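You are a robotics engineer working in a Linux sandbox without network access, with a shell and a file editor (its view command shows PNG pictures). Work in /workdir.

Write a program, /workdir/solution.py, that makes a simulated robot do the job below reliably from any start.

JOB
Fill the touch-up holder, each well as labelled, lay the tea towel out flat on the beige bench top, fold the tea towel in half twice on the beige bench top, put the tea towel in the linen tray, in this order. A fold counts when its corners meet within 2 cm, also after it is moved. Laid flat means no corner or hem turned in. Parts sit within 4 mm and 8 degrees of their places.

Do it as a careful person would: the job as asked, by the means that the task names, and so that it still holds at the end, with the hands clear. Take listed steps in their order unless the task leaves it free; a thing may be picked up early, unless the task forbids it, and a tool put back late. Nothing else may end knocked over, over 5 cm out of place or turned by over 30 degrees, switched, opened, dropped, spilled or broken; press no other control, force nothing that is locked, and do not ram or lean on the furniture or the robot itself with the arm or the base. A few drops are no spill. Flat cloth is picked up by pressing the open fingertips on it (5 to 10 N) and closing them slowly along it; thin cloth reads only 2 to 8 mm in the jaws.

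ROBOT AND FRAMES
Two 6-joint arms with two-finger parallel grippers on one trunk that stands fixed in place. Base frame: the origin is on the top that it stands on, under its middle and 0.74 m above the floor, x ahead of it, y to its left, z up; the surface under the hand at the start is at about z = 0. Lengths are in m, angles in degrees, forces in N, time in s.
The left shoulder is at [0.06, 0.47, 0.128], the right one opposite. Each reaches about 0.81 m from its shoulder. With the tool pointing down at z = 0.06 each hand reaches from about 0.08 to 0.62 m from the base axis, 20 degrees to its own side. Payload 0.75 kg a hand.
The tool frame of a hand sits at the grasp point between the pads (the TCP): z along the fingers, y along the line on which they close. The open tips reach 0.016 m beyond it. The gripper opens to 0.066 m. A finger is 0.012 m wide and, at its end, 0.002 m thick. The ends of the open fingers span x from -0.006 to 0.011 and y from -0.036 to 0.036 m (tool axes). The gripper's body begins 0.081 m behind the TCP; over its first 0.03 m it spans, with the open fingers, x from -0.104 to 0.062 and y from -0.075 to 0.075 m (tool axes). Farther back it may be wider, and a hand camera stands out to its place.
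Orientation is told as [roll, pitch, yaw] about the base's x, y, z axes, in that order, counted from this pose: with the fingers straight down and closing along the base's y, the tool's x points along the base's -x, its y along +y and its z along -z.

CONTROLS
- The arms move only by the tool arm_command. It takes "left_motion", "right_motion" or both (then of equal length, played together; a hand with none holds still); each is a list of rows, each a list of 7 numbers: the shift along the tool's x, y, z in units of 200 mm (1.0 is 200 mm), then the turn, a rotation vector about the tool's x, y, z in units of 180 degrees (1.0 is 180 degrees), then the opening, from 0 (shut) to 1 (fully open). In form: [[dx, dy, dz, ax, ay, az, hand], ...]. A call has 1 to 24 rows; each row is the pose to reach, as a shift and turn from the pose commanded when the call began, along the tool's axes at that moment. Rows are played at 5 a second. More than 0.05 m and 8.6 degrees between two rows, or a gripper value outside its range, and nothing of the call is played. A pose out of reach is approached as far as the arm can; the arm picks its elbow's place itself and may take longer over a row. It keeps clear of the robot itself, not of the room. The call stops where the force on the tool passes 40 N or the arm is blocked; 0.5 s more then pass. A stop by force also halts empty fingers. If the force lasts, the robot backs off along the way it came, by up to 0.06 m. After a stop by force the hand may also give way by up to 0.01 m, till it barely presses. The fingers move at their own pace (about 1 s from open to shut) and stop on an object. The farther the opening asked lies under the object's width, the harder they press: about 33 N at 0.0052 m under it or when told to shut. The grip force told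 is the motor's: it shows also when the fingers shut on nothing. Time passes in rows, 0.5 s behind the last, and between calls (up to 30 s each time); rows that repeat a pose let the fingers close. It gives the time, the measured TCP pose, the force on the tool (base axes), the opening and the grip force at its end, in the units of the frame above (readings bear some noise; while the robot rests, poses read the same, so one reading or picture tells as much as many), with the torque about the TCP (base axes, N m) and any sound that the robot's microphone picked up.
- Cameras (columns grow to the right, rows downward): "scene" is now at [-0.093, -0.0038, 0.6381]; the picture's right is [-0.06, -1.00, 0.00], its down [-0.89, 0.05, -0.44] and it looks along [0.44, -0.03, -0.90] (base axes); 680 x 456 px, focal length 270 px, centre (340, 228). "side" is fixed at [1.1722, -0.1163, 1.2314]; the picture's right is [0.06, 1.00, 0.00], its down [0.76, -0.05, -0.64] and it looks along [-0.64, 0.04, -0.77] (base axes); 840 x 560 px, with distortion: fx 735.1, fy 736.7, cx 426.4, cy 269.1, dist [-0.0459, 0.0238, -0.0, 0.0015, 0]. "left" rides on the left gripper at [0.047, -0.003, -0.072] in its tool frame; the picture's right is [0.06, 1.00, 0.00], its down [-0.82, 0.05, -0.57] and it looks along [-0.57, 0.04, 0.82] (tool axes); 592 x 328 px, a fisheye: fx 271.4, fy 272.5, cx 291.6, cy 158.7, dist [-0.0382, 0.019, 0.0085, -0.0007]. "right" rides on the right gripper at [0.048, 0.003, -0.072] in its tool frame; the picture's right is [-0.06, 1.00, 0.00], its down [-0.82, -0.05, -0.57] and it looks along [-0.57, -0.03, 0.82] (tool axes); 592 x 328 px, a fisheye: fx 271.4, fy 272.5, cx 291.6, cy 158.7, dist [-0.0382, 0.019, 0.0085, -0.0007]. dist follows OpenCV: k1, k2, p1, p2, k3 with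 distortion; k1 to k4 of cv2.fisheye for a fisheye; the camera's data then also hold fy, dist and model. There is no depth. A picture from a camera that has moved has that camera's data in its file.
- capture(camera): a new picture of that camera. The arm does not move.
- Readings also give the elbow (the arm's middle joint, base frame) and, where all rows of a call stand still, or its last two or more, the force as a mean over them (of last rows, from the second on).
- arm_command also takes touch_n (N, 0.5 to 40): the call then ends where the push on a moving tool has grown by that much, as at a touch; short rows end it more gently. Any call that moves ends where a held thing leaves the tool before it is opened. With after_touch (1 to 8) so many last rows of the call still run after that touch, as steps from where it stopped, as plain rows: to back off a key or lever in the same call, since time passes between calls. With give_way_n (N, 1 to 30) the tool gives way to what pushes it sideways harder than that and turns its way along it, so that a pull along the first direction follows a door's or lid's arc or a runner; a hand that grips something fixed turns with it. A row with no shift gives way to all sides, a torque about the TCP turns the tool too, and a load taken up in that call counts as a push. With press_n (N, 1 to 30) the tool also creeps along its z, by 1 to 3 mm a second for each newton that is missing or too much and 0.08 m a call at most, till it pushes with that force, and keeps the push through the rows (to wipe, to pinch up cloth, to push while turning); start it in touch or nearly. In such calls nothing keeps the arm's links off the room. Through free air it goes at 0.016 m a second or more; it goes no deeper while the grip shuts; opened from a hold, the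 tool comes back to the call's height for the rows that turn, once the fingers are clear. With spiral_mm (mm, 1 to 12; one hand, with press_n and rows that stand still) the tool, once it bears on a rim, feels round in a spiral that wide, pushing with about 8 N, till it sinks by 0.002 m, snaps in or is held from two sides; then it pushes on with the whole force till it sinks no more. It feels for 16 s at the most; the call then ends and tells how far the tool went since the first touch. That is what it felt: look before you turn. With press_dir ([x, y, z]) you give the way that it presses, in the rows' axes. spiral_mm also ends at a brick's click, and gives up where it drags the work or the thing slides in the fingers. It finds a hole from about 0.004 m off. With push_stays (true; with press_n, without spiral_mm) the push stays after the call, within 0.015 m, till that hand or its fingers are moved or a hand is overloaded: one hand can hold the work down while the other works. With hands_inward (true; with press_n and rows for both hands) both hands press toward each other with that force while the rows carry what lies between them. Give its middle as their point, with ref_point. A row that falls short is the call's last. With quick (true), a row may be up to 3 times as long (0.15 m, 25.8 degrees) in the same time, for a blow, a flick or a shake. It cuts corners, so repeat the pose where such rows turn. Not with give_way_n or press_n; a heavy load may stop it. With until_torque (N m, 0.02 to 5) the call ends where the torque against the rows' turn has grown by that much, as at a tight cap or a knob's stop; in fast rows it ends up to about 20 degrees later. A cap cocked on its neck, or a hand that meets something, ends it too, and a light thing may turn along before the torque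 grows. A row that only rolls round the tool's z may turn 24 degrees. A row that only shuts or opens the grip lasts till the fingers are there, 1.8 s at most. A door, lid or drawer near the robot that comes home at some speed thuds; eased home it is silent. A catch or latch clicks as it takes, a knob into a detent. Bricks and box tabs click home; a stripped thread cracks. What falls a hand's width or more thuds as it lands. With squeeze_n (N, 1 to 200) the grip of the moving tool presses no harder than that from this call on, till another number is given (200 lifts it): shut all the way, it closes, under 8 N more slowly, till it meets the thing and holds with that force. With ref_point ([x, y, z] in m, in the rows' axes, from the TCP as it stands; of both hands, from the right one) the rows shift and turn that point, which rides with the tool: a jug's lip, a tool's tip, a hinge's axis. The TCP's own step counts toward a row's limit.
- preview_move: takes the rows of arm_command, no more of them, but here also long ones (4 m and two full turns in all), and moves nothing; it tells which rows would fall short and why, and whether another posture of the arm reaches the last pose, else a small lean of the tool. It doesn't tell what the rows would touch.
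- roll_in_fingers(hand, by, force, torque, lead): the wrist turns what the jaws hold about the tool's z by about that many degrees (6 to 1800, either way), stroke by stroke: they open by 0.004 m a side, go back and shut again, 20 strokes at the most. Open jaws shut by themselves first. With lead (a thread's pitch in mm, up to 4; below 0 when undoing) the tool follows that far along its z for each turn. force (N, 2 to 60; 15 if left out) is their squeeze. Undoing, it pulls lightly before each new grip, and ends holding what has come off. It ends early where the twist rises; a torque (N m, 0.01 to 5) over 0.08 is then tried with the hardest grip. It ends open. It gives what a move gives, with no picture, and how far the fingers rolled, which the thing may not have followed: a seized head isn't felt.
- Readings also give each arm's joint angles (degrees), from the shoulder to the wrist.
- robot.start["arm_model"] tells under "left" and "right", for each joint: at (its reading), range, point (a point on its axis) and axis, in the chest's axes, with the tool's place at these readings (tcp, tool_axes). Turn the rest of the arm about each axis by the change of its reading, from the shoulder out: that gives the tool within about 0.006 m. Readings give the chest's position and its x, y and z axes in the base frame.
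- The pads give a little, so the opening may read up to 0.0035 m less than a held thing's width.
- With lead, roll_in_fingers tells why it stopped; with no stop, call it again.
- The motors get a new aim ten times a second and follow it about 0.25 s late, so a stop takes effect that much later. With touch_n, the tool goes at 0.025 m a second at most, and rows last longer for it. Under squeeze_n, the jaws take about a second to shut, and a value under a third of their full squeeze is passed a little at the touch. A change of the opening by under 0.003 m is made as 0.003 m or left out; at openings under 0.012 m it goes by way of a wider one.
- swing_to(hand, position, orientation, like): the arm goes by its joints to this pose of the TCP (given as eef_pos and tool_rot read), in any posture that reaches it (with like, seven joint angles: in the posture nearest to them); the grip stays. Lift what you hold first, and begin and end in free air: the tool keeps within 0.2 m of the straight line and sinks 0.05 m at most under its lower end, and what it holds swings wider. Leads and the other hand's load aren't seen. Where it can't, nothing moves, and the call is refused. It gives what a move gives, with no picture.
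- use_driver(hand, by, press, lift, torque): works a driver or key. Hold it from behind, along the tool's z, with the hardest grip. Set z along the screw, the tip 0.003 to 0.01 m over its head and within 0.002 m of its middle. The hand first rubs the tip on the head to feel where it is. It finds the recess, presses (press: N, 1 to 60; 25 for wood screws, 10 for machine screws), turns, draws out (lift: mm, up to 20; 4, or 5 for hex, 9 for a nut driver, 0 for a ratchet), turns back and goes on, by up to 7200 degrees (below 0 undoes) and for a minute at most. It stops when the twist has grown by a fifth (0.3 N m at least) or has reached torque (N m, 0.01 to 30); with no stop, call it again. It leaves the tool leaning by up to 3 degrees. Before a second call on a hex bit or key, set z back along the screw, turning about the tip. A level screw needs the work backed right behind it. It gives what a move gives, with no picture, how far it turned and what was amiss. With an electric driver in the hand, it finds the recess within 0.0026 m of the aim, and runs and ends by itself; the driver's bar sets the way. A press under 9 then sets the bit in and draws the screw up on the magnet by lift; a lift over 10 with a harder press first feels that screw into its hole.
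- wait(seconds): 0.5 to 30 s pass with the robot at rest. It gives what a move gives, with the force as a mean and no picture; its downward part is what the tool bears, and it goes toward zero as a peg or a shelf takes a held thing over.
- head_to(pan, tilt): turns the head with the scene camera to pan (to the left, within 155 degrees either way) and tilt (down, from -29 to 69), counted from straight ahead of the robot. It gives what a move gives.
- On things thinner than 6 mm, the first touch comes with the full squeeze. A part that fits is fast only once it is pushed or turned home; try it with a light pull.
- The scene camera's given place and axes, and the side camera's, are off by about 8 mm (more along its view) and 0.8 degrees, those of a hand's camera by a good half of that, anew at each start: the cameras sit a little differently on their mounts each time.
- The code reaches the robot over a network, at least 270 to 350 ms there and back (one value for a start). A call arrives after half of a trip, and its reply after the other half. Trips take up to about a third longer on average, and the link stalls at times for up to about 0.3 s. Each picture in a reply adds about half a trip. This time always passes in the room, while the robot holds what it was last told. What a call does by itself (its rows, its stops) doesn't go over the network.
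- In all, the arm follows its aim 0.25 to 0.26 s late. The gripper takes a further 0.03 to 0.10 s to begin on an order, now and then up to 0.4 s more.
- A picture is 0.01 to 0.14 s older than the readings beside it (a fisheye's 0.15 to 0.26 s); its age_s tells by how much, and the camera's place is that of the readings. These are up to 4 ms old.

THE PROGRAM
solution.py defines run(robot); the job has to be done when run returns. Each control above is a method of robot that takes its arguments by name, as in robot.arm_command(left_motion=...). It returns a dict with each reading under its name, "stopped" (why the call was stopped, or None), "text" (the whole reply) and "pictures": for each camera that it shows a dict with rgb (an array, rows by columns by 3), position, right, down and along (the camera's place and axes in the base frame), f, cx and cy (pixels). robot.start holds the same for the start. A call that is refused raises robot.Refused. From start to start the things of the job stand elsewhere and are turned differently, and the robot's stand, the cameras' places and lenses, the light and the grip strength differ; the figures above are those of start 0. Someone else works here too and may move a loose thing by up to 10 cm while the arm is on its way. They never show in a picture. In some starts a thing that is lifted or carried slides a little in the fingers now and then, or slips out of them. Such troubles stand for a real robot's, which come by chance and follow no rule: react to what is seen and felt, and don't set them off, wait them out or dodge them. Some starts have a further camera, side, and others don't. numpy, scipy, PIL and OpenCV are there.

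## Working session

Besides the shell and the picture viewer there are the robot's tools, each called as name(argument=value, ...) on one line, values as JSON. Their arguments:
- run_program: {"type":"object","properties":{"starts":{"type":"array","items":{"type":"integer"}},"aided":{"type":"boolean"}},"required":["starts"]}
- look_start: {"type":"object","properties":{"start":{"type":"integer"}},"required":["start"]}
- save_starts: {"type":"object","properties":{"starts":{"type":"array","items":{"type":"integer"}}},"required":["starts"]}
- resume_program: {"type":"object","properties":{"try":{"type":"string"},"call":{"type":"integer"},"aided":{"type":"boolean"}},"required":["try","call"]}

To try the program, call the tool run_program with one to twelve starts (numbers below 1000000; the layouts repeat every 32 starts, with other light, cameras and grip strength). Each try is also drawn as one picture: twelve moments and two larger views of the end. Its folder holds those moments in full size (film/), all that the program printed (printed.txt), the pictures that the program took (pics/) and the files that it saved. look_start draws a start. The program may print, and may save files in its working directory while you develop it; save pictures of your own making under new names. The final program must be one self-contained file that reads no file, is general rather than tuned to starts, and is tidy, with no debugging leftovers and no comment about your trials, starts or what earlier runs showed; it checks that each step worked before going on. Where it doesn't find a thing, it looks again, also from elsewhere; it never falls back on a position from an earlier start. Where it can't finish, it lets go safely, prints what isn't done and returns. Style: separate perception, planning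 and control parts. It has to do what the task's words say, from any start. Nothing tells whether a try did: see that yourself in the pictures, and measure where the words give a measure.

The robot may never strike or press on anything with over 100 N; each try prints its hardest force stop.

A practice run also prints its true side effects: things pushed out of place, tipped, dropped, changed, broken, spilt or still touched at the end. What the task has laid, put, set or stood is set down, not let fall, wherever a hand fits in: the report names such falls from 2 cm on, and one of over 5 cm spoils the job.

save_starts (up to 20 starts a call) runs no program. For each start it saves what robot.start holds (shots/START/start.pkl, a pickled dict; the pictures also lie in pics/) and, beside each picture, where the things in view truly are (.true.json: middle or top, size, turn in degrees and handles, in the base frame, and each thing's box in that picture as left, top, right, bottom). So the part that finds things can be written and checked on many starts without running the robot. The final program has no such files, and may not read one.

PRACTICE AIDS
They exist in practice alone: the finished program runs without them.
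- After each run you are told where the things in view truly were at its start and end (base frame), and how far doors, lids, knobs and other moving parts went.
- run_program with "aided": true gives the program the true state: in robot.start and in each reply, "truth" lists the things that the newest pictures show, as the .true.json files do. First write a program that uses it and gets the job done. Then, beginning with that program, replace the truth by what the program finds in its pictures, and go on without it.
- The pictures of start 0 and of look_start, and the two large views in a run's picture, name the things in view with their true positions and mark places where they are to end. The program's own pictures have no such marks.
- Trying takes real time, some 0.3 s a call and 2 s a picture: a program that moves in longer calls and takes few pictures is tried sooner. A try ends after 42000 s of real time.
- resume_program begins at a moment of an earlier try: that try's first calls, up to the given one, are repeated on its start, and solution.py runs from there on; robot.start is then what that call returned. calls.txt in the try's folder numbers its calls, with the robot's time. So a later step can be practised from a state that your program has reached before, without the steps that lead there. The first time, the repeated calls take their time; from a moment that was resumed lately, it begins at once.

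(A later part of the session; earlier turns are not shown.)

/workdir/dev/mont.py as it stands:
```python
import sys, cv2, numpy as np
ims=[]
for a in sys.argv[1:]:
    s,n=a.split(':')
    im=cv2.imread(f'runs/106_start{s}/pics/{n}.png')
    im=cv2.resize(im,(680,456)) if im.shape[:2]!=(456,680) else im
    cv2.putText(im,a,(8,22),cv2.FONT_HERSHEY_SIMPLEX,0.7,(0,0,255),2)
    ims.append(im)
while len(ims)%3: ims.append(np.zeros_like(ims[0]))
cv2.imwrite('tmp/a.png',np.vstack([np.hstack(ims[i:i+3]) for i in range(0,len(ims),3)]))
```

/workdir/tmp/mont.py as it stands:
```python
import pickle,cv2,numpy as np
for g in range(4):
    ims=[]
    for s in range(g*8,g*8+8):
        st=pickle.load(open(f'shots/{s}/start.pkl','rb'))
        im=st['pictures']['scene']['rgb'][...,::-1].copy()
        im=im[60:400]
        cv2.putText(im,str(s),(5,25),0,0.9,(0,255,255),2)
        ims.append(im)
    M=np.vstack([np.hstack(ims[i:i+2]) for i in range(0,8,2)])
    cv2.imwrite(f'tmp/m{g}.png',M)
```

View /workdir/tmp/a.png

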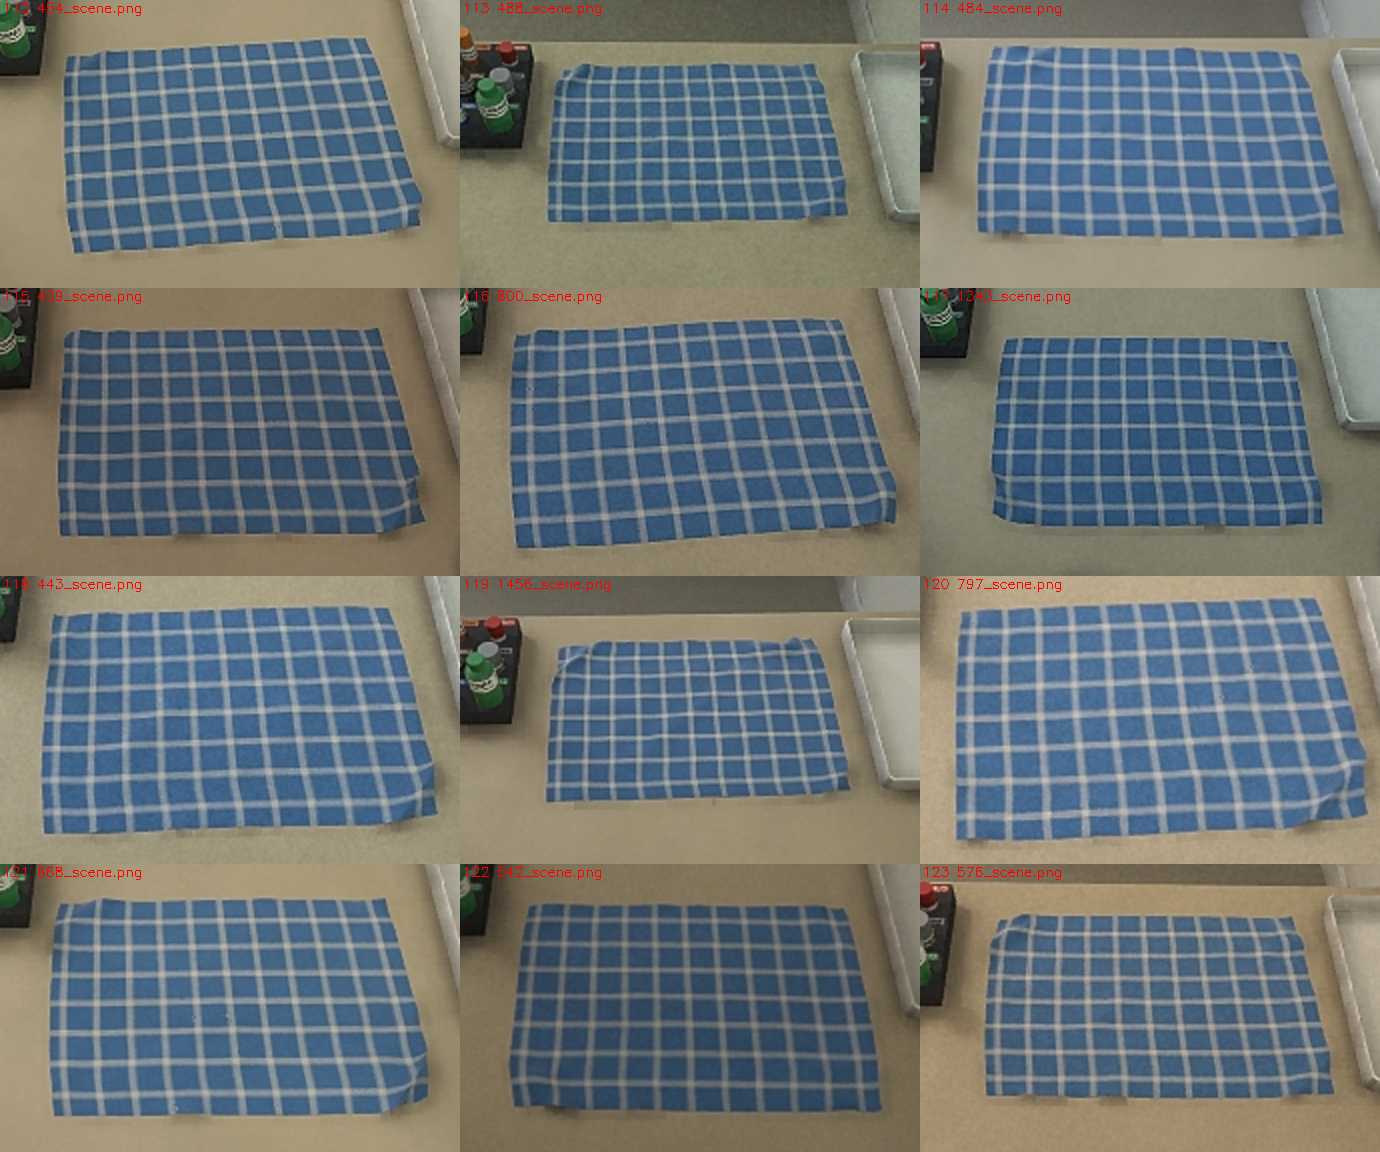

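```bash
cd /workdir && head -c 1500 runs/106_start117/calls.txt; echo; grep -n -i "stop\|thud\|left the\|block" runs/106_start*/calls.txt | cut -c1-260 | awk -F: '{print}' | grep -v "touch" | head -60
```

```text
1 0.9 s swing_to
2 2.0 s swing_to
3 5.1 s arm_command
4 6.6 s head_to
5 7.0 s capture
6 10.0 s arm_command
7 10.3 s capture
8 12.7 s arm_command
9 13.0 s capture
10 16.0 s arm_command
11 16.3 s capture
12 18.8 s arm_command
13 19.2 s capture
14 22.2 s arm_command
15 22.5 s capture
16 25.4 s arm_command
17 25.7 s capture
18 29.0 s arm_command
19 29.3 s capture
20 32.3 s arm_command
21 32.7 s capture
22 36.2 s arm_command
23 38.5 s arm_command
24 38.8 s capture
25 42.0 s arm_command
26 42.3 s capture
27 45.6 s arm_command
28 46.0 s capture
29 48.7 s arm_command
30 49.0 s capture
31 52.7 s arm_command
32 53.1 s capture
33 55.9 s arm_command
34 56.3 s capture
35 59.2 s arm_command
36 59.5 s capture
37 62.4 s arm_command
38 62.7 s capture
39 68.3 s arm_command
40 69.6 s head_to
41 69.9 s capture
42 71.8 s arm_command
43 72.2 s capture
44 77.3 s arm_command
45 77.6 s capture
46 79.7 s arm_command
47 81.3 s arm_command
48 81.6 s capture
49 85.0 s arm_command
50 85.4 s capture
51 91.7 s arm_command
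52 92.0 s capture
53 94.6 s arm_command
54 96.3 s arm_command
55 96.6 s capture
56 97.9 s arm_command
57 99.9 s arm_command
58 101.2 s arm_command
59 102.6 s arm_command
60 103.0 s capture
61 107.8 s arm_command
62 108.2 s capture
63 111.0 s arm_command
64 111.3 s capture
65 114.1 s arm_command
66 115.9 s arm_command
67 117.5 s arm_command
68 118.6 s swing_to
69 120.6 s arm_command
70 121.0 s capture
71 123.8 s arm_command
72 125.5 s arm_command
73 127.1 s arm_command
74 129.0 s arm_comman
```

```bash
cd /workdir && sed -n 84,356p src/51_fill.py
```

```text
        """Corrects the holder's pose from a hand camera's picture; false if it is not about where it was."""
        self.hide_seated(view)
        camera = camera_against_holder(view, self.holder, [0.002, 0.002, 0.0007, 0.003, 0.003, 0.008],
                                       (5, 3, 2, 1.5), share=0.55)
        show_edges('holder', view)  # dev
        if camera is not None:
            R = view.pose.R @ camera.R.T
            self.holder = Pose(view.pose.p - R @ camera.p, R)
        return camera is not None


class Filling:
    """Puts the containers into their wells with the left hand."""

    SEARCH_SPOTS = np.array([(0.25, 0.45), (0.45, 0.52), (0.25, 0.28), (0.06, 0.26), (0.10, 0.10), (0.30, 0.08)])
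    TRIES = 4
    ROUNDS = 3

    def __init__(self, rig, holder, bench):
        self.rig, self.arm, self.kinematics = rig, rig.left, rig.left.kinematics
        self.stock = Stock([arm.kinematics for arm in rig.arms], holder, bench)
        self.kind = self.held = None

    def run(self):
        for _ in range(self.ROUNDS):
            self.seat_all_found()
            if len(self.stock.seated) == len(KINDS):
                return park(self.rig, self.arm)
        raise Trouble("a container was not found or could not be set in its well")

    def seat_all_found(self):
        failures = dict.fromkeys(KINDS, 0)
        self.look_round()
        while any(failures[kind] < self.TRIES for kind in self.stock.loose):
            kind = self.next_kind(failures)
            try:
                with reckoning():
                    self.handle(kind)
            except Trouble as trouble:
                log('TROUBLE', trouble, DEV.get('truth', {}).get(kind.name))  # dev
                print(f"Looking again, as {trouble}.")
                failures[kind] += 1
                self.stock.astray.add(kind)
                self.empty_hand()
                self.look_round()

    def undone(self):
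        return [f"setting the {kind.name} in its well" for kind in KINDS if kind not in self.stock.seated] + TOWEL_STEPS

    def withdraw(self):
        """Sets down what the hand holds and takes it to the side."""
        with contextlib.suppress(Trouble), reckoning():
            self.empty_hand()
            park(self.rig, self.arm)

    def handle(self, kind):
        """Takes a container to its well or, if it lies, to where it can stand."""
        self.look_at(kind)
        if self.stock.in_own_well(kind):
            del self.stock.loose[kind]
            return self.check_seated(kind)
        standing = stands(self.stock.loose[kind])
        self.take(kind)
        if standing:
            setting = self.carry_to_well()
            self.insert(setting.pose.R)
            self.let_go(setting.gap)
            self.check_seated(kind)
        else:
            self.set_aside()
            raise Trouble(f"the {kind.name} has to be taken anew")

    # Finding and choosing

    def look_round(self):
        """Surveys the bench with the head camera, and with the hand's camera while containers are missing."""
        park(self.rig, self.arm)
        view = self.rig.overview()
        dump('survey', dict(view=view_state(view), holder=tuple(self.stock.holder), bench=self.stock.bench, truth=DEV.get('truth')))  # dev
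        self.stock.survey(view)
        self.stock.astray.update(self.stock.missing())
        for spot in at(self.SEARCH_SPOTS, 0.0):
            if self.stock.missing():
                for pose in calibration_poses(self.kinematics, spot, 1):
                    self.cross_to(pose, gap=FULL_GAP)
                    self.stock.update_near(self.rig.look(self.arm), spot)

    def plan(self, kind):
        obstacles, container = self.stock.obstacles(without=kind), self.stock.loose[kind]
        if stands(container):
            return plan_grasp(self.kinematics, obstacles, kind, container, self.stock.seat(kind))
        return plan_righting(self.kinematics, obstacles, kind, container)

    def next_kind(self, failures):
        """A container that has fallen onto the holder, or else the lowest that the hand has room to take."""
        rooms, loose = {}, self.stock.loose
        for kind in sorted(loose, key=lambda kind: (failures[kind] // 2, loose[kind].p[2] < HOLDER_TOP, kind.height)):
            if failures[kind] < self.TRIES:
                grasp = self.plan(kind)
                room = grasp.clearance if grasp else -1.0
                if room > (0.007 if loose[kind].p[2] < HOLDER_TOP else -0.003):
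                    return kind
                rooms[kind] = room - 0.005 * failures[kind]
        return max(rooms, key=rooms.get)

    # Taking and leaving a container

    def cross_to(self, goal, **options):
        load = container_parts(self.kind, self.held) if self.kind else []
        points = np.vstack([hand_skin(round(max(self.arm.gap, options.get("gap", 0.0)), 3))] + load)
        route = plan_crossing(self.kinematics, self.stock.obstacles(), points, self.arm.pose, goal)
        if self.rig.move(self.arm, *route, rest=1, **options):
            raise Trouble("the arm was stopped on its way")
        self.rig.regain_command(self.arm)

    def look_at(self, kind):
        """Looks at the container from above, and again while it is not where it was thought to be."""
        for _ in range(3):
            grasp, before = self.plan(kind), self.stock.loose[kind]
            if grasp and stands(before):
                poses = [raised(grasp.pose, 0.16)]
            else:
                poses = calibration_poses(self.kinematics, middle_of(kind, before), 1)
            if not poses:
                raise Trouble(f"the {kind.name} is out of reach")
            self.cross_to(poses[0], gap=FULL_GAP)
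            if kind not in self.stock.update_near(self.rig.look(self.arm), before.p):
                self.stock.vain_looks[kind].append(middle_of(kind, before))
                break
            if length(self.stock.loose[kind].p - before.p) < 0.015:
                return
        raise Trouble(f"the {kind.name} is not where it was")

    def take(self, kind):
        rig, arm, known = self.rig, self.arm, self.stock.loose[kind]
        grasp = self.plan(kind)
        if grasp is None or grasp.clearance < -0.005:
            raise Trouble(f"there is no room to take the {kind.name}")
        log('TAKE', kind.name, grasp.pose.p, 'clearance %.3f' % grasp.clearance, np.degrees(turn_between(FINGERS_DOWN, grasp.pose.R)).round())  # dev
        top = np.vstack(container_parts(kind, known))[:, 2].max()
        over = raised(grasp.pose, top + TIP_LENGTH + 0.014)
        if length(turn_between(arm.aim.R, over.R)) > 0.5:
            self.cross_to(raised(over, 0.16))
        rig.move(arm, raised(over, max(arm.aim.p[2], over.p[2] + 0.025)), gap=grasp.gap)
        rig.move(arm, over, speed=0.1)
        view = rig.look(arm)
        container, score = search_near(view, coloured_like(view, kind), kind, known, 0.005, 0.001)
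        container = refine_resting(view, kind, container).pose
        log('  over', (container.p - known.p) * 1000, '%.2f' % score); show_edges('over', view)  # dev
        if score < 0.25:
            raise Trouble(f"the {kind.name} is not where it was")
        goal = compose(container, relative(known, grasp.pose))
        rig.home_in(arm, raised(goal, over.p[2] - 0.008), speed=0.06)
        if not rig.home_in(arm, goal, touch_n=9) and arm.pose.p[2] > goal.p[2] + 0.003:
            rig.home_in(arm, goal, touch_n=9)
        log('  at grasp', (arm.pose.p - goal.p) * 1000)  # dev
        if arm.pose.p[2] > goal.p[2] + 0.008:
            raise Trouble(f"the fingers met something on the way to the {kind.name}")
        rig.grip([arm], 0.0, squeeze_n=200)
        held = relative(arm.pose, container)
        self.check_grip(kind)
        self.kind, self.held = kind, Pose(held.p * [1, 0, 1], held.R)
        del self.stock.loose[kind]
        rig.shift(arm, 0.045 * UP, speed=0.12, rest=1)
        self.look_in_hand()

    def check_grip(self, kind):
        if not -0.005 < self.arm.gap - 2 * kind.radius < 0.003:
            self.kind = None
            raise Trouble(f"the {kind.name} is not in the fingers")

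    def look_in_hand(self):
        """Notes how the container now sits in the fingers; returns the picture."""
        view = self.rig.look(self.arm)
        self.check_grip(self.kind)
        self.held = find_held(view, self.kind, self.arm.pose, self.held) or self.held
        block(view, container_parts(self.kind, compose(self.arm.pose, self.held)))
        return view

    def let_go(self, gap):
        self.rig.grip([self.arm], gap)
        self.kind = None
        self.rig.shift(self.arm, 0.085 * UP, speed=0.1, rest=1)

    def set_aside(self):
        """Leaves the held container on a free part of the bench."""
        setting = plan_setting_aside(self.kinematics, self.stock.obstacles(), self.kind, self.held)
        if setting is None:
            raise Trouble(f"there is no place for the {self.kind.name}")
        goal = setting.pose
        self.cross_to(raised(goal, goal.p[2] + 0.07))
        self.rig.move(self.arm, raised(goal, goal.p[2] + 0.03), speed=0.1)
        self.rig.home_in(self.arm, raised(goal, goal.p[2] - 0.015), touch_n=4)
        self.let_go(setting.gap)

    def empty_hand(self):
        if self.kind is not None and self.arm.gap > 0.01:
            self.set_aside()
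        elif self.arm.told_gap == 0:
            self.let_go(min(self.arm.gap + 0.012, FULL_GAP))
        self.kind = None

    # Setting a container into its well

    def carry_to_well(self):
        """Brings the container over its well; returns the plan for setting it."""
        stock, kind = self.stock, self.kind
        for _ in range(3):
            setting = plan_setting(self.kinematics, stock.obstacles(), kind, self.held, stock.seat(kind).p)
            if setting is None:
                raise Trouble(f"the well of the {kind.name} is out of reach")
            self.cross_to(raised(setting.pose, setting.pose.p[2] + 0.07))
            if stock.track_holder(self.look_in_hand()):
                return setting
            park(self.rig, self.arm)
            stock.survey(self.rig.overview())
            stock.loose.pop(kind, None)
        raise Trouble("the holder is not where it was")

    def hover(self, R, height, shift=0.0):
        """The tool pose that holds the container over its well, its bottom at a height over the holder."""
        return tool_for(self.held, placed(self.stock.holder, at(WELLS[self.kind], HOLDER_TOP + height)) + shift, R)

    def offset(self):
        """Where the container's bottom is from the middle of its well's mouth."""
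        return compose(self.arm.pose, self.held).p - placed(self.stock.holder, at(WELLS[self.kind], HOLDER_TOP))

    def line_up(self, R):
        """Brings the bottom to just over the well, always by the same approach so that the joints trail alike."""
        aside = 0.006 * at(left_of(direction(self.kinematics.azimuth(self.arm.pose.p))), 0.0)
        shift, height = np.zeros(3), 0.012
        for attempt in range(5):
            self.rig.move(self.arm, self.hover(R, 0.05, shift + aside), self.hover(R, 0.025, shift),
                          self.hover(R, height, shift), speed=0.08, rest=1)
            if attempt == 0 and not self.stock.track_holder(self.look_in_hand()):
                raise Trouble("the holder is not where it was")
            offset = self.offset()
            log('  line', (offset * 1000).round(1))  # dev
            if length(offset[:2]) < 0.0008 + 0.0002 * attempt:
                break
            shift, height = shift - 0.7 / (1 + 0.4 * attempt) * (offset - height * UP), 0.007

    def insert(self, R):
        rig, arm = self.rig, self.arm
        depth = HOLDER_TOP - WELL_FLOOR
        for attempt in range(4):
            self.line_up(R)
            rig.shift(arm, -(self.offset()[2] + depth + 0.006) * UP, touch_n=7)
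            log('  down', (self.offset() * 1000).round(1), arm.force)  # dev
            if attempt and self.offset()[2] > -0.0015:
                rig.grip([arm], 0.0, rows=2, press_n=6, spiral_mm=2, press_dir=arm.down)
                log('  spiral', (self.offset() * 1000).round(1), arm.force)  # dev
            for _ in range(2):
                if 0.005 - depth < self.offset()[2] < -0.0015:
                    rig.home_in(arm, self.hover(R, -depth - 0.006), touch_n=12)
                    log('  on down', (self.offset() * 1000).round(1), arm.force)  # dev
            self.check_grip(self.kind)
            if self.offset()[2] < 0.009 - depth:
                return
            rig.shift(arm, 0.06 * UP, speed=0.08)
            rig.regain_command(arm)
        raise Trouble(f"the {self.kind.name} does not go into its well")

    def check_seated(self, kind):
        """Looks whether the container fits the floor of its well better than the holder's top."""
        view, seat = self.rig.look(self.arm), self.stock.seat(kind)
        fit = coloured_like(view, kind)
        inside, on_top = (search_near(view, fit, kind, raised(seat, z), 0.004, 0.001)[1]
                          for z in (seat.p[2], HOLDER_TOP))
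        log('  seated %.2f %.2f' % (inside, on_top))  # dev
        if inside < max(0.25, 0.8 * on_top):
            raise Trouble(f"the {kind.name} is not in its well")
        self.stock.seated.add(kind)
```

```bash
cd /workdir && ls runs/106_start117/pics/*.png | xargs -n1 basename | sed 's/.png//' | sort -n | awk -F_ '$1<420' | tr '\n' ' '; echo; sed -n 1,420p runs/106_start117/calls.txt | grep -v "arm_command\|capture" | tr '\n' ';'; sed -n 1,219p src/40_control.py
```

```text
000_left 000_right 000_scene 000_side 006_scene 008_left 011_left 013_left 016_left 018_left 021_left 023_left 026_left 030_right 032_right 035_right 037_right 040_right 042_right 045_right 047_right 051_scene 053_scene 056_left 059_left 062_scene 065_left 068_left 074_left 077_left 079_left 087_left 095_left 099_left 104_left 110_left 113_left 115_left 121_left 125_left 128_left 134_left 141_scene 143_left 146_left 152_left 154_left 157_left 162_left 166_left 169_left 175_left 177_left 179_left 185_left 188_left 191_left 197_left 199_left 201_left 207_left 210_left 213_left 219_left 224_scene 226_left 229_left 235_left 237_left 239_left 246_left 249_left 252_left 258_left 260_left 262_left 267_left 271_left 274_left 279_left 286_scene 288_left 292_left 298_left 306_scene 308_left 311_left 316_left 319_left 321_left 327_left 330_left 334_left 339_left 341_left 343_left 351_left 354_scene 356_right 367_left 369_left 371_left 385_right 387_right 389_right 412_scene 414_left 
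1 0.9 s swing_to;2 2.0 s swing_to;4 6.6 s head_to;40 69.6 s head_to;68 118.6 s swing_to;79 137.0 s swing_to;101 169.8 s swing_to;115 189.1 s swing_to;137 223.8 s swing_to;157 253.6 s swing_to;177 283.9 s swing_to;190 304.0 s swing_to;213 347.3 s swing_to;233 377.3 s swing_to;247 399.9 s swing_to;266 440.1 s swing_to;289 484.0 s swing_to;311 522.4 s swing_to;320 544.2 s swing_to;323 558.1 s wait;340 591.7 s wait;382 677.9 s swing_to;394 705.5 s swing_to;

# ======================================================================================
# Control: moving the arms and taking pictures
# ======================================================================================

ROW_TIME = 0.2
MAX_ROWS = 24
MAX_STEP = 0.045
MAX_TURN = np.radians(8.0)


class Trouble(Exception):
    """A step could not be done."""


@contextlib.contextmanager
def reckoning():
    """Turns a fit or a plan that breaks down on an unforeseen picture into trouble like any other."""
    try:
        yield
    except (ArithmeticError, AttributeError, LookupError, StopIteration, TypeError, ValueError, cv2.error) as error:
        import traceback; log('CRASH', traceback.format_exc())  # dev
        raise Trouble(f"what was seen could not be worked out ({error})") from error


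class Arm:
    """One arm's latest readings and the pose that it was last told to take."""

    def __init__(self, side, reply):
        self.side = side
        self.kinematics = Kinematics(side)
        self.note(reply)
        self.command, self.command_known = self.read, False
        self.told_gap = min(self.gap, FULL_GAP)
        self.mount = None

    def note(self, reply):
        def reading(name):
            return np.array(reply[self.side + "_" + name], float)

        R = Rotation.from_euler("xyz", reading("tool_rot"), degrees=True).as_matrix() @ FINGERS_DOWN
        self.read = Pose(reading("eef_pos"), R)
        self.angles = reading("joint angles")
        self.joints = self.kinematics.from_readings(self.angles)
        self.gap = float(reading("finger_gap"))
        self.force, self.torque = reading("contact_force"), reading("ft_torque")

    @property
    def pose(self):
        """Where the tool truly is."""
        return self.kinematics.true_pose(self.read, self.joints)

    @property
    def aim(self):
        """Where the tool would truly be if it followed its command exactly."""
        return self.kinematics.true_pose(self.command, self.kinematics.inverse(self.command))

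    @property
    def tip(self):
        return tip_of(self.pose)

    @property
    def down(self):
        """The way down in the axes of the next call's rows."""
        return (-UP @ self.command.R).tolist()

    def parts(self):
        return arm_parts(self.kinematics, self.joints + self.kinematics.joint_errors, self.gap)

    def rows(self, poses, gaps):
        steps = [relative(self.command, pose) for pose in poses]
        return [[*(step.p / 0.2).tolist(), *(Rotation.from_matrix(step.R).as_rotvec() / np.pi).tolist(),
                 float(np.clip(gap / FULL_GAP, 0, 1))] for step, gap in zip(steps, gaps)]


def timed(routes, speed):
    """Poses, one a row, along routes of equally many corners that are to be travelled together."""
    def rows_needed(a, b):
        return max(length(b.p - a.p) / min(speed * ROW_TIME, MAX_STEP), length(turn_between(a.R, b.R)) / MAX_TURN)

    needs = np.max([[rows_needed(a, b) for a, b in zip(route, route[1:])] for route in routes], axis=0)
    reached = np.append(0.0, np.cumsum(needs + 1e-6))
    count = int(np.ceil(reached[-1]))
    places = np.interp(np.arange(1, count + 1) / count * reached[-1], reached, np.arange(len(reached)))
    legs = np.minimum(places.astype(int), len(needs) - 1)
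    return [[blend(route[leg], route[leg + 1], place - leg) for leg, place in zip(legs, places)] for route in routes]


def shortfall_in(reply):
    """The most by which a row of a call was out of reach; nil if none was."""
    notes = [str(value) for key, value in reply.items() if "out of reach" in key]
    return max([1e-4 * len(notes), *map(float, re.findall(r"short by ([\d.]+) m", " ".join(notes)))])


class Rig:
    """The robot's controls, in true poses."""

    def __init__(self, robot):
        self.robot = robot
        self.left, self.right = self.arms = [Arm(side, robot.start) for side in ("left", "right")]
        self.head_mount = Pose(np.zeros(3), np.eye(3))
        self.bench_colours = defaultdict(list)
        DEV['robot'] = robot; DEV['rig'] = self  # dev

    def call(self, control, **arguments):
        DEV['calls'] += 1  # dev
        try:
            reply = getattr(self.robot, control)(**arguments)
        except self.robot.Refused as refusal:
            log('   REFUSED', control, refusal)  # dev
            raise Trouble(f"the robot refused a call: {refusal}") from None
        if "left_eef_pos" in reply:
            for arm in self.arms:
                arm.note(reply)
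        DEV['t'] = reply.get('t', DEV['t']); DEV['reply'] = reply  # dev
        if reply.get('truth'): DEV.setdefault('truth', {}).update({t['name']: t for t in reply['truth']})  # dev
        if reply['stopped']: log('   stopped:', reply['stopped'])  # dev
        return reply

    def play(self, tracks, gaps, **options):
        """Plays each arm's poses (as read) with its openings; returns why it stopped early, if it did."""
        tracks = {arm: [arm.kinematics.within_reach(pose) for pose in poses] for arm, poses in tracks.items()}
        count = len(next(iter(tracks.values())))
        size = int(np.ceil(count / np.ceil(count / MAX_ROWS)))
        for first in range(0, count, size):
            part = slice(first, first + size)
            motions = {arm.side + "_motion": arm.rows(poses[part], gaps[arm][part]) for arm, poses in tracks.items()}
            reply = self.call("arm_command", **motions, **options)
            short = shortfall_in(reply)
            stopped = reply["stopped"] or ("out of reach" if short > 0.012 else None)
            if short: log('   SHORT', [v for k, v in reply.items() if 'out of reach' in k])  # dev
            for arm, poses in tracks.items():
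                arm.command, arm.told_gap = poses[part][-1], gaps[arm][part][-1]
                arm.command_known &= not short
                if stopped or "press_n" in options:
                    arm.command, arm.command_known = arm.read, False
            if stopped:
                return stopped
        return None

    def travel(self, routes, speed=0.22, gap=None, rest=0, **options):
        """Takes each arm through its true poses; rest rows at the end stand still."""
        tracks = timed([[arm.command] + [arm.kinematics.read_pose(pose) for pose in route]
                        for arm, route in routes.items()], speed)
        tracks = {arm: track + track[-1:] * rest for arm, track in zip(routes, tracks)}
        gaps = {arm: [arm.told_gap if gap is None else gap] * len(track) for arm, track in tracks.items()}
        return self.play(tracks, gaps, **options)

    def move(self, arm, *route, **options):
        return self.travel({arm: route}, **options)

    def shift(self, arm, offset, **options):
        """Moves the command by an offset in base axes."""
        aim = arm.aim
        return self.move(arm, Pose(aim.p + offset, aim.R), **options)

    def home_in(self, arm, goal, **options):
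        """Moves so that the tool itself comes to the goal, if it trails its command as it does now."""
        aim, pose = arm.aim, arm.pose
        return self.move(arm, Pose(goal.p + aim.p - pose.p, aim.R @ pose.R.T @ goal.R), **options)

    def grip(self, arms, gap, rows=1, **options):
        """Takes the fingers to a gap, evenly over some rows."""
        gaps = {arm: np.linspace(min(arm.gap, FULL_GAP), gap, rows + 1)[1:] for arm in arms}
        return self.play({arm: [arm.command] * rows for arm in arms}, gaps, **options)

    def swing(self, arm, pose):
        """Goes to a nearby pose by the joints and with the elbow up, which also makes the command known again."""
        read = arm.kinematics.within_reach(arm.kinematics.read_pose(pose))
        like = arm.angles if arm.joints[2] > 0.3 else arm.kinematics.to_readings(arm.kinematics.inverse(read))
        orientation = Rotation.from_matrix(read.R @ FINGERS_DOWN).as_euler("xyz", degrees=True)
        stopped = self.call("swing_to", hand=arm.side, position=read.p.tolist(), orientation=orientation.tolist(),
                            like=like.tolist())["stopped"]
        arm.command, arm.command_known = (arm.read, False) if stopped else (read, True)
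        return stopped

    def regain_command(self, arm):
        if not arm.command_known:
            with contextlib.suppress(Trouble):
                self.swing(arm, arm.aim)

    def capture(self, camera):
        return View(self.call("capture", camera=camera)["pictures"][camera])

    def _balanced(self, view, camera, bare_bench):
        """Sets a view's colours by the bench in it if that lies bare, or else by the camera's earlier pictures."""
        earlier = self.bench_colours[camera]
        bench = bench_colour_in(view) if bare_bench or not earlier else None
        if bench is None:
            bench = np.median(earlier or [BENCH_COLOUR], axis=0)
        else:
            earlier.append(bench)
        balance(view, bench)
        DEV['view'] = view  # dev
        return view

    def glance(self, arm, bare_bench):
        """A picture from an arm's hand camera, with its own fingers marked as in the way."""
        view = self.capture(arm.side)
        view.pose = compose(arm.pose, arm.mount or relative(arm.read, view.given))
        block(view, [placed(arm.pose, part) for part in finger_parts(arm.gap)], margin=4)
        return self._balanced(view, arm.side, bare_bench)

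    def look(self, arm, bare_bench=True):
        """The same with the other arm marked too."""
        view = self.glance(arm, bare_bench)
        block(view, self.other(arm).parts())
        return view

    def overview(self, bare_bench=True):
        """A picture from the head camera, with the arms marked as in the way."""
        view = self.capture("scene")
        view.pose = compose(view.given, self.head_mount)
        block(view, self.left.parts() + self.right.parts())
        return self._balanced(view, "scene", bare_bench)

    def other(self, arm):
        return self.right if arm is self.left else self.left
```

```bash
cd /workdir && python3 dev/mont.py 117:053_scene 117:062_scene 117:128_left 117:134_left 117:141_scene 117:143_left 117:213_left 117:219_left 117:224_scene
```

```text
(no output)
```

View /workdir/tmp/a.png

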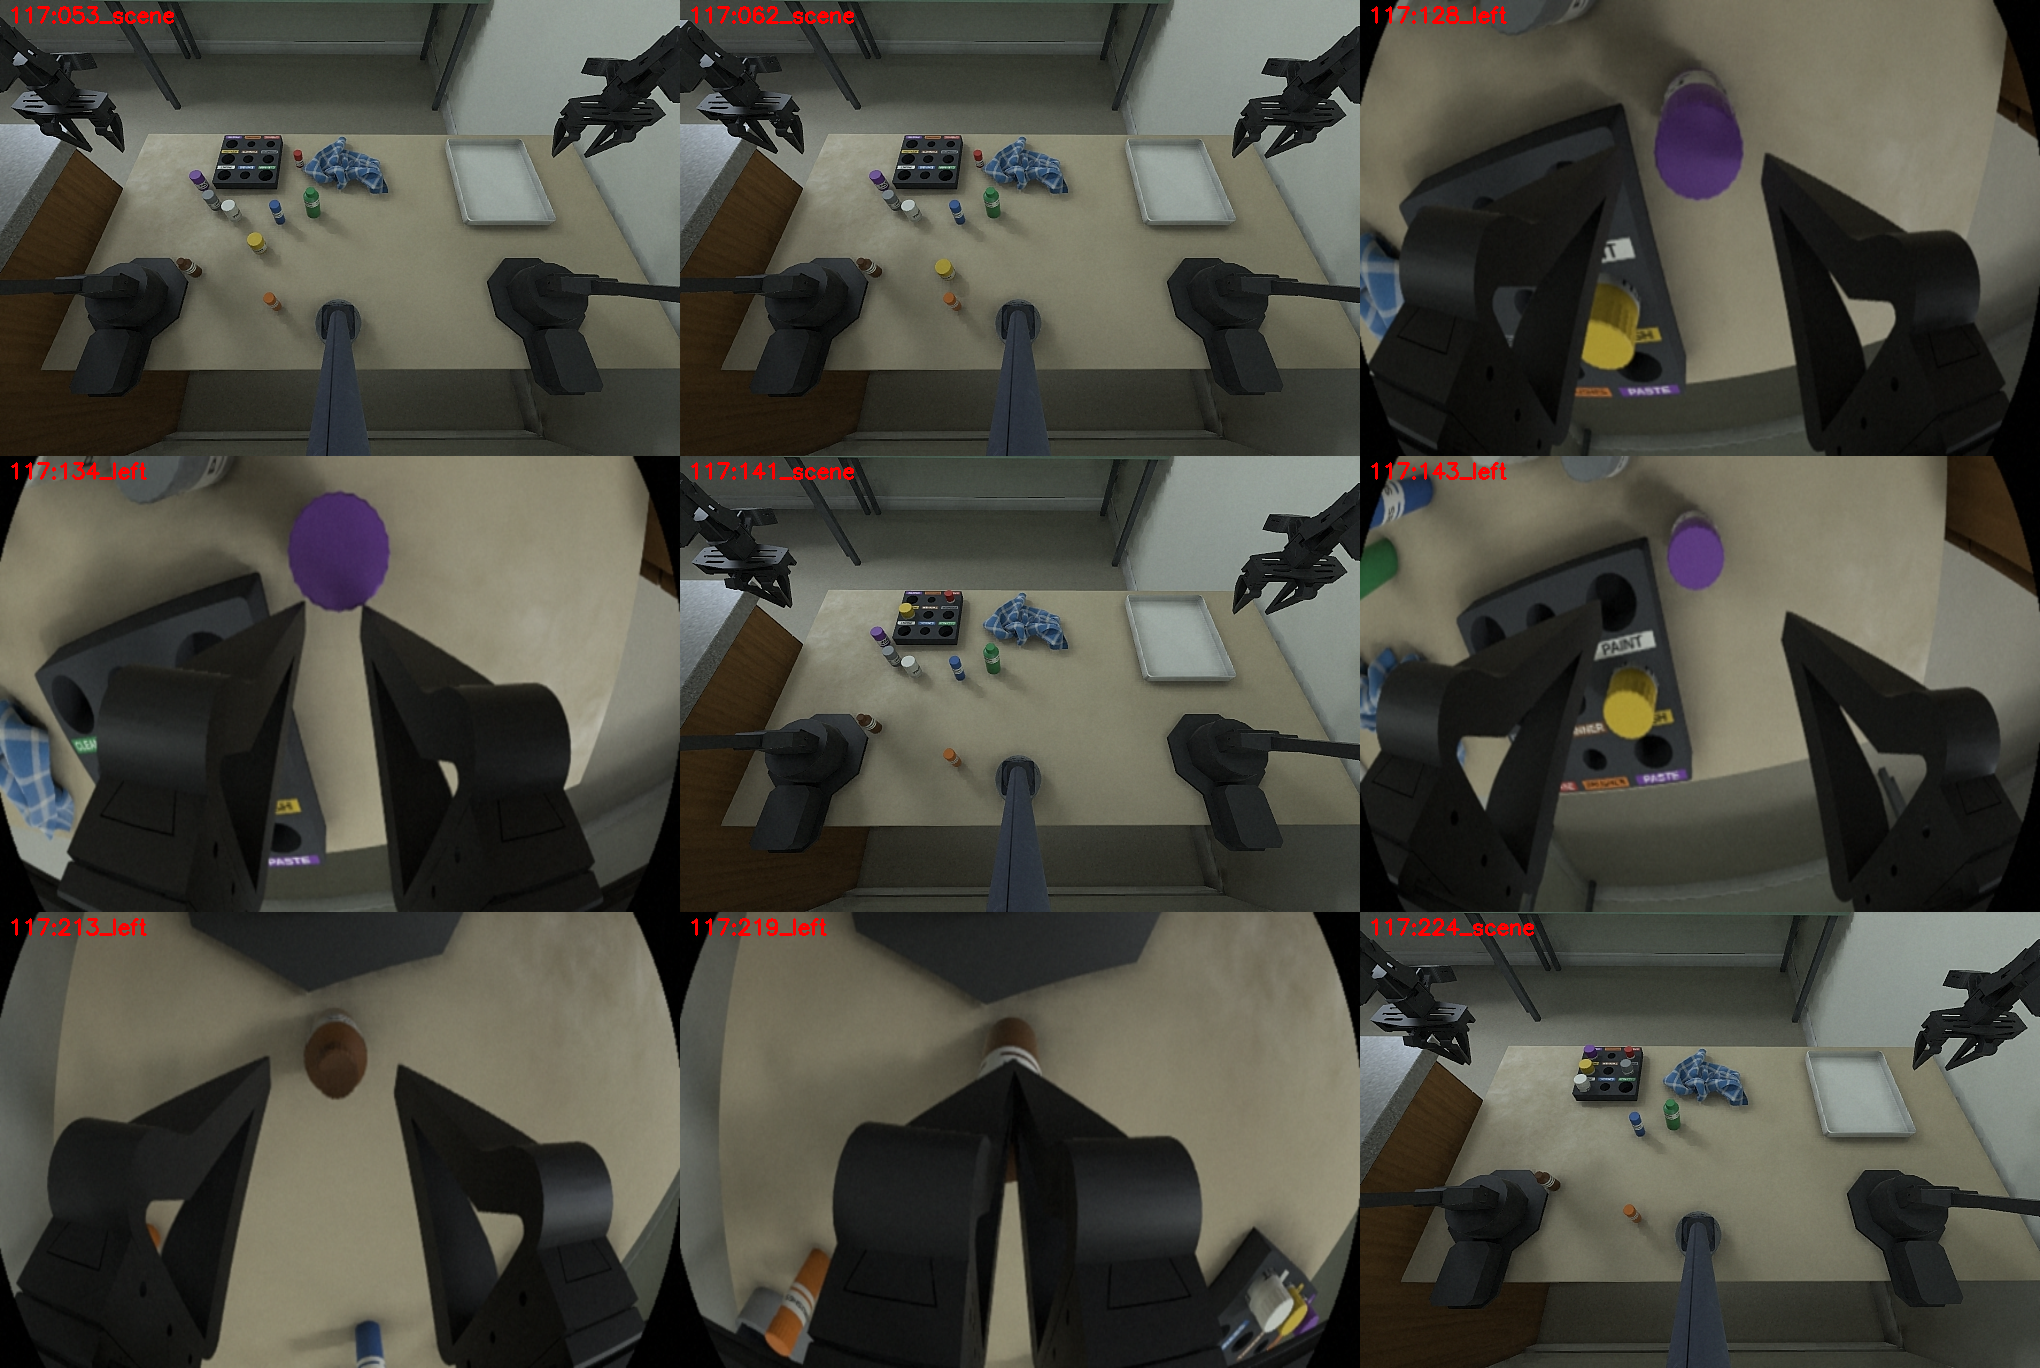

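```bash
cd /workdir && python3 dev/mont.py 117:274_left 117:279_left 117:286_scene 117:288_left 117:298_left 117:306_scene; ls runs/106_start119/pics/*.png | xargs -n1 basename | sed 's/.png//' | sort -n | tr '\n' ' '
```

```text
000_left 000_right 000_scene 000_side 006_scene 008_left 011_left 013_left 016_left 018_left 021_left 023_left 026_left 030_right 032_right 035_right 037_right 040_right 042_right 045_right 047_right 051_scene 053_scene 056_left 059_left 065_left 068_left 071_left 079_left 082_left 086_left 092_left 094_left 097_left 107_left 110_left 114_left 119_left 125_scene 127_left 132_left 137_left 140_left 142_left 148_left 150_left 154_left 159_left 162_left 164_left 170_left 173_left 176_left 182_left 184_left 186_left 193_left 196_left 199_left 205_left 207_left 209_left 215_left 218_left 221_left 227_left 229_left 231_left 239_left 242_left 245_left 251_left 253_left 255_left 261_left 264_left 267_left 272_left 275_left 277_left 282_left 284_scene 286_right 297_left 299_left 301_left 316_right 318_right 320_right 344_scene 346_left 359_right 391_scene 393_left 395_right 398_left 399_right 400_left 404_left 405_right 411_right 414_left 415_right 448_scene 468_scene 470_left 474_left 475_right 476_left 481_left 482_right 487_right 509_scene 522_scene 524_left 527_left 528_right 529_left 535_left 543_left 544_right 549_right 571_scene 584_scene 586_left 589_left 590_right 591_left 597_left 604_left 605_right 611_right 650_scene 652_right 654_scene 656_right 666_left 668_left 670_left 672_left 674_left 688_right 690_right 692_right 694_right 717_scene 719_left 731_right 762_scene 764_left 766_right 769_left 770_right 771_left 777_left 778_right 784_right 787_left 788_right 822_scene 841_scene 843_left 847_left 848_right 849_left 853_left 854_right 859_right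 879_scene 892_scene 894_left 898_left 899_right 900_left 905_left 906_right 914_right 936_scene 949_scene 951_left 955_left 956_right 957_left 962_left 963_right 968_right 989_scene 990_scene 992_right 1002_left 1004_left 1006_left 1019_right 1021_right 1023_right 1037_left 1039_left 1041_left 1054_right 1056_right 1058_right 1072_left 1074_left 1076_left 1098_scene 1100_left 1108_left 1118_right 1120_right 1122_right 1135_left 1137_left 1139_left 1152_left 1154_left 1156_left 1169_right 1171_right 1173_right 1185_right 1187_right 1189_right 1201_right 1203_right 1205_right 1228_scene 1230_left 1238_left 1248_right 1250_right 1252_right 1265_left 1267_left 1269_left 1281_left 1283_left 1285_left 1299_right 1301_right 1323_scene 1325_left 1338_right 1368_scene 1370_left 1381_right 1413_scene 1415_left 1417_right 1428_right 1456_scene 1458_left 1460_right 1463_left 1464_right 1465_left 1471_left 1472_right 1479_right 1481_left 1482_right 1515_scene 1534_scene 1536_left 1540_left 1541_right 1542_left 1551_left 1552_right 1557_right 1595_scene 1597_right 1599_right 1609_scene 1626_scene 1628_right 
```

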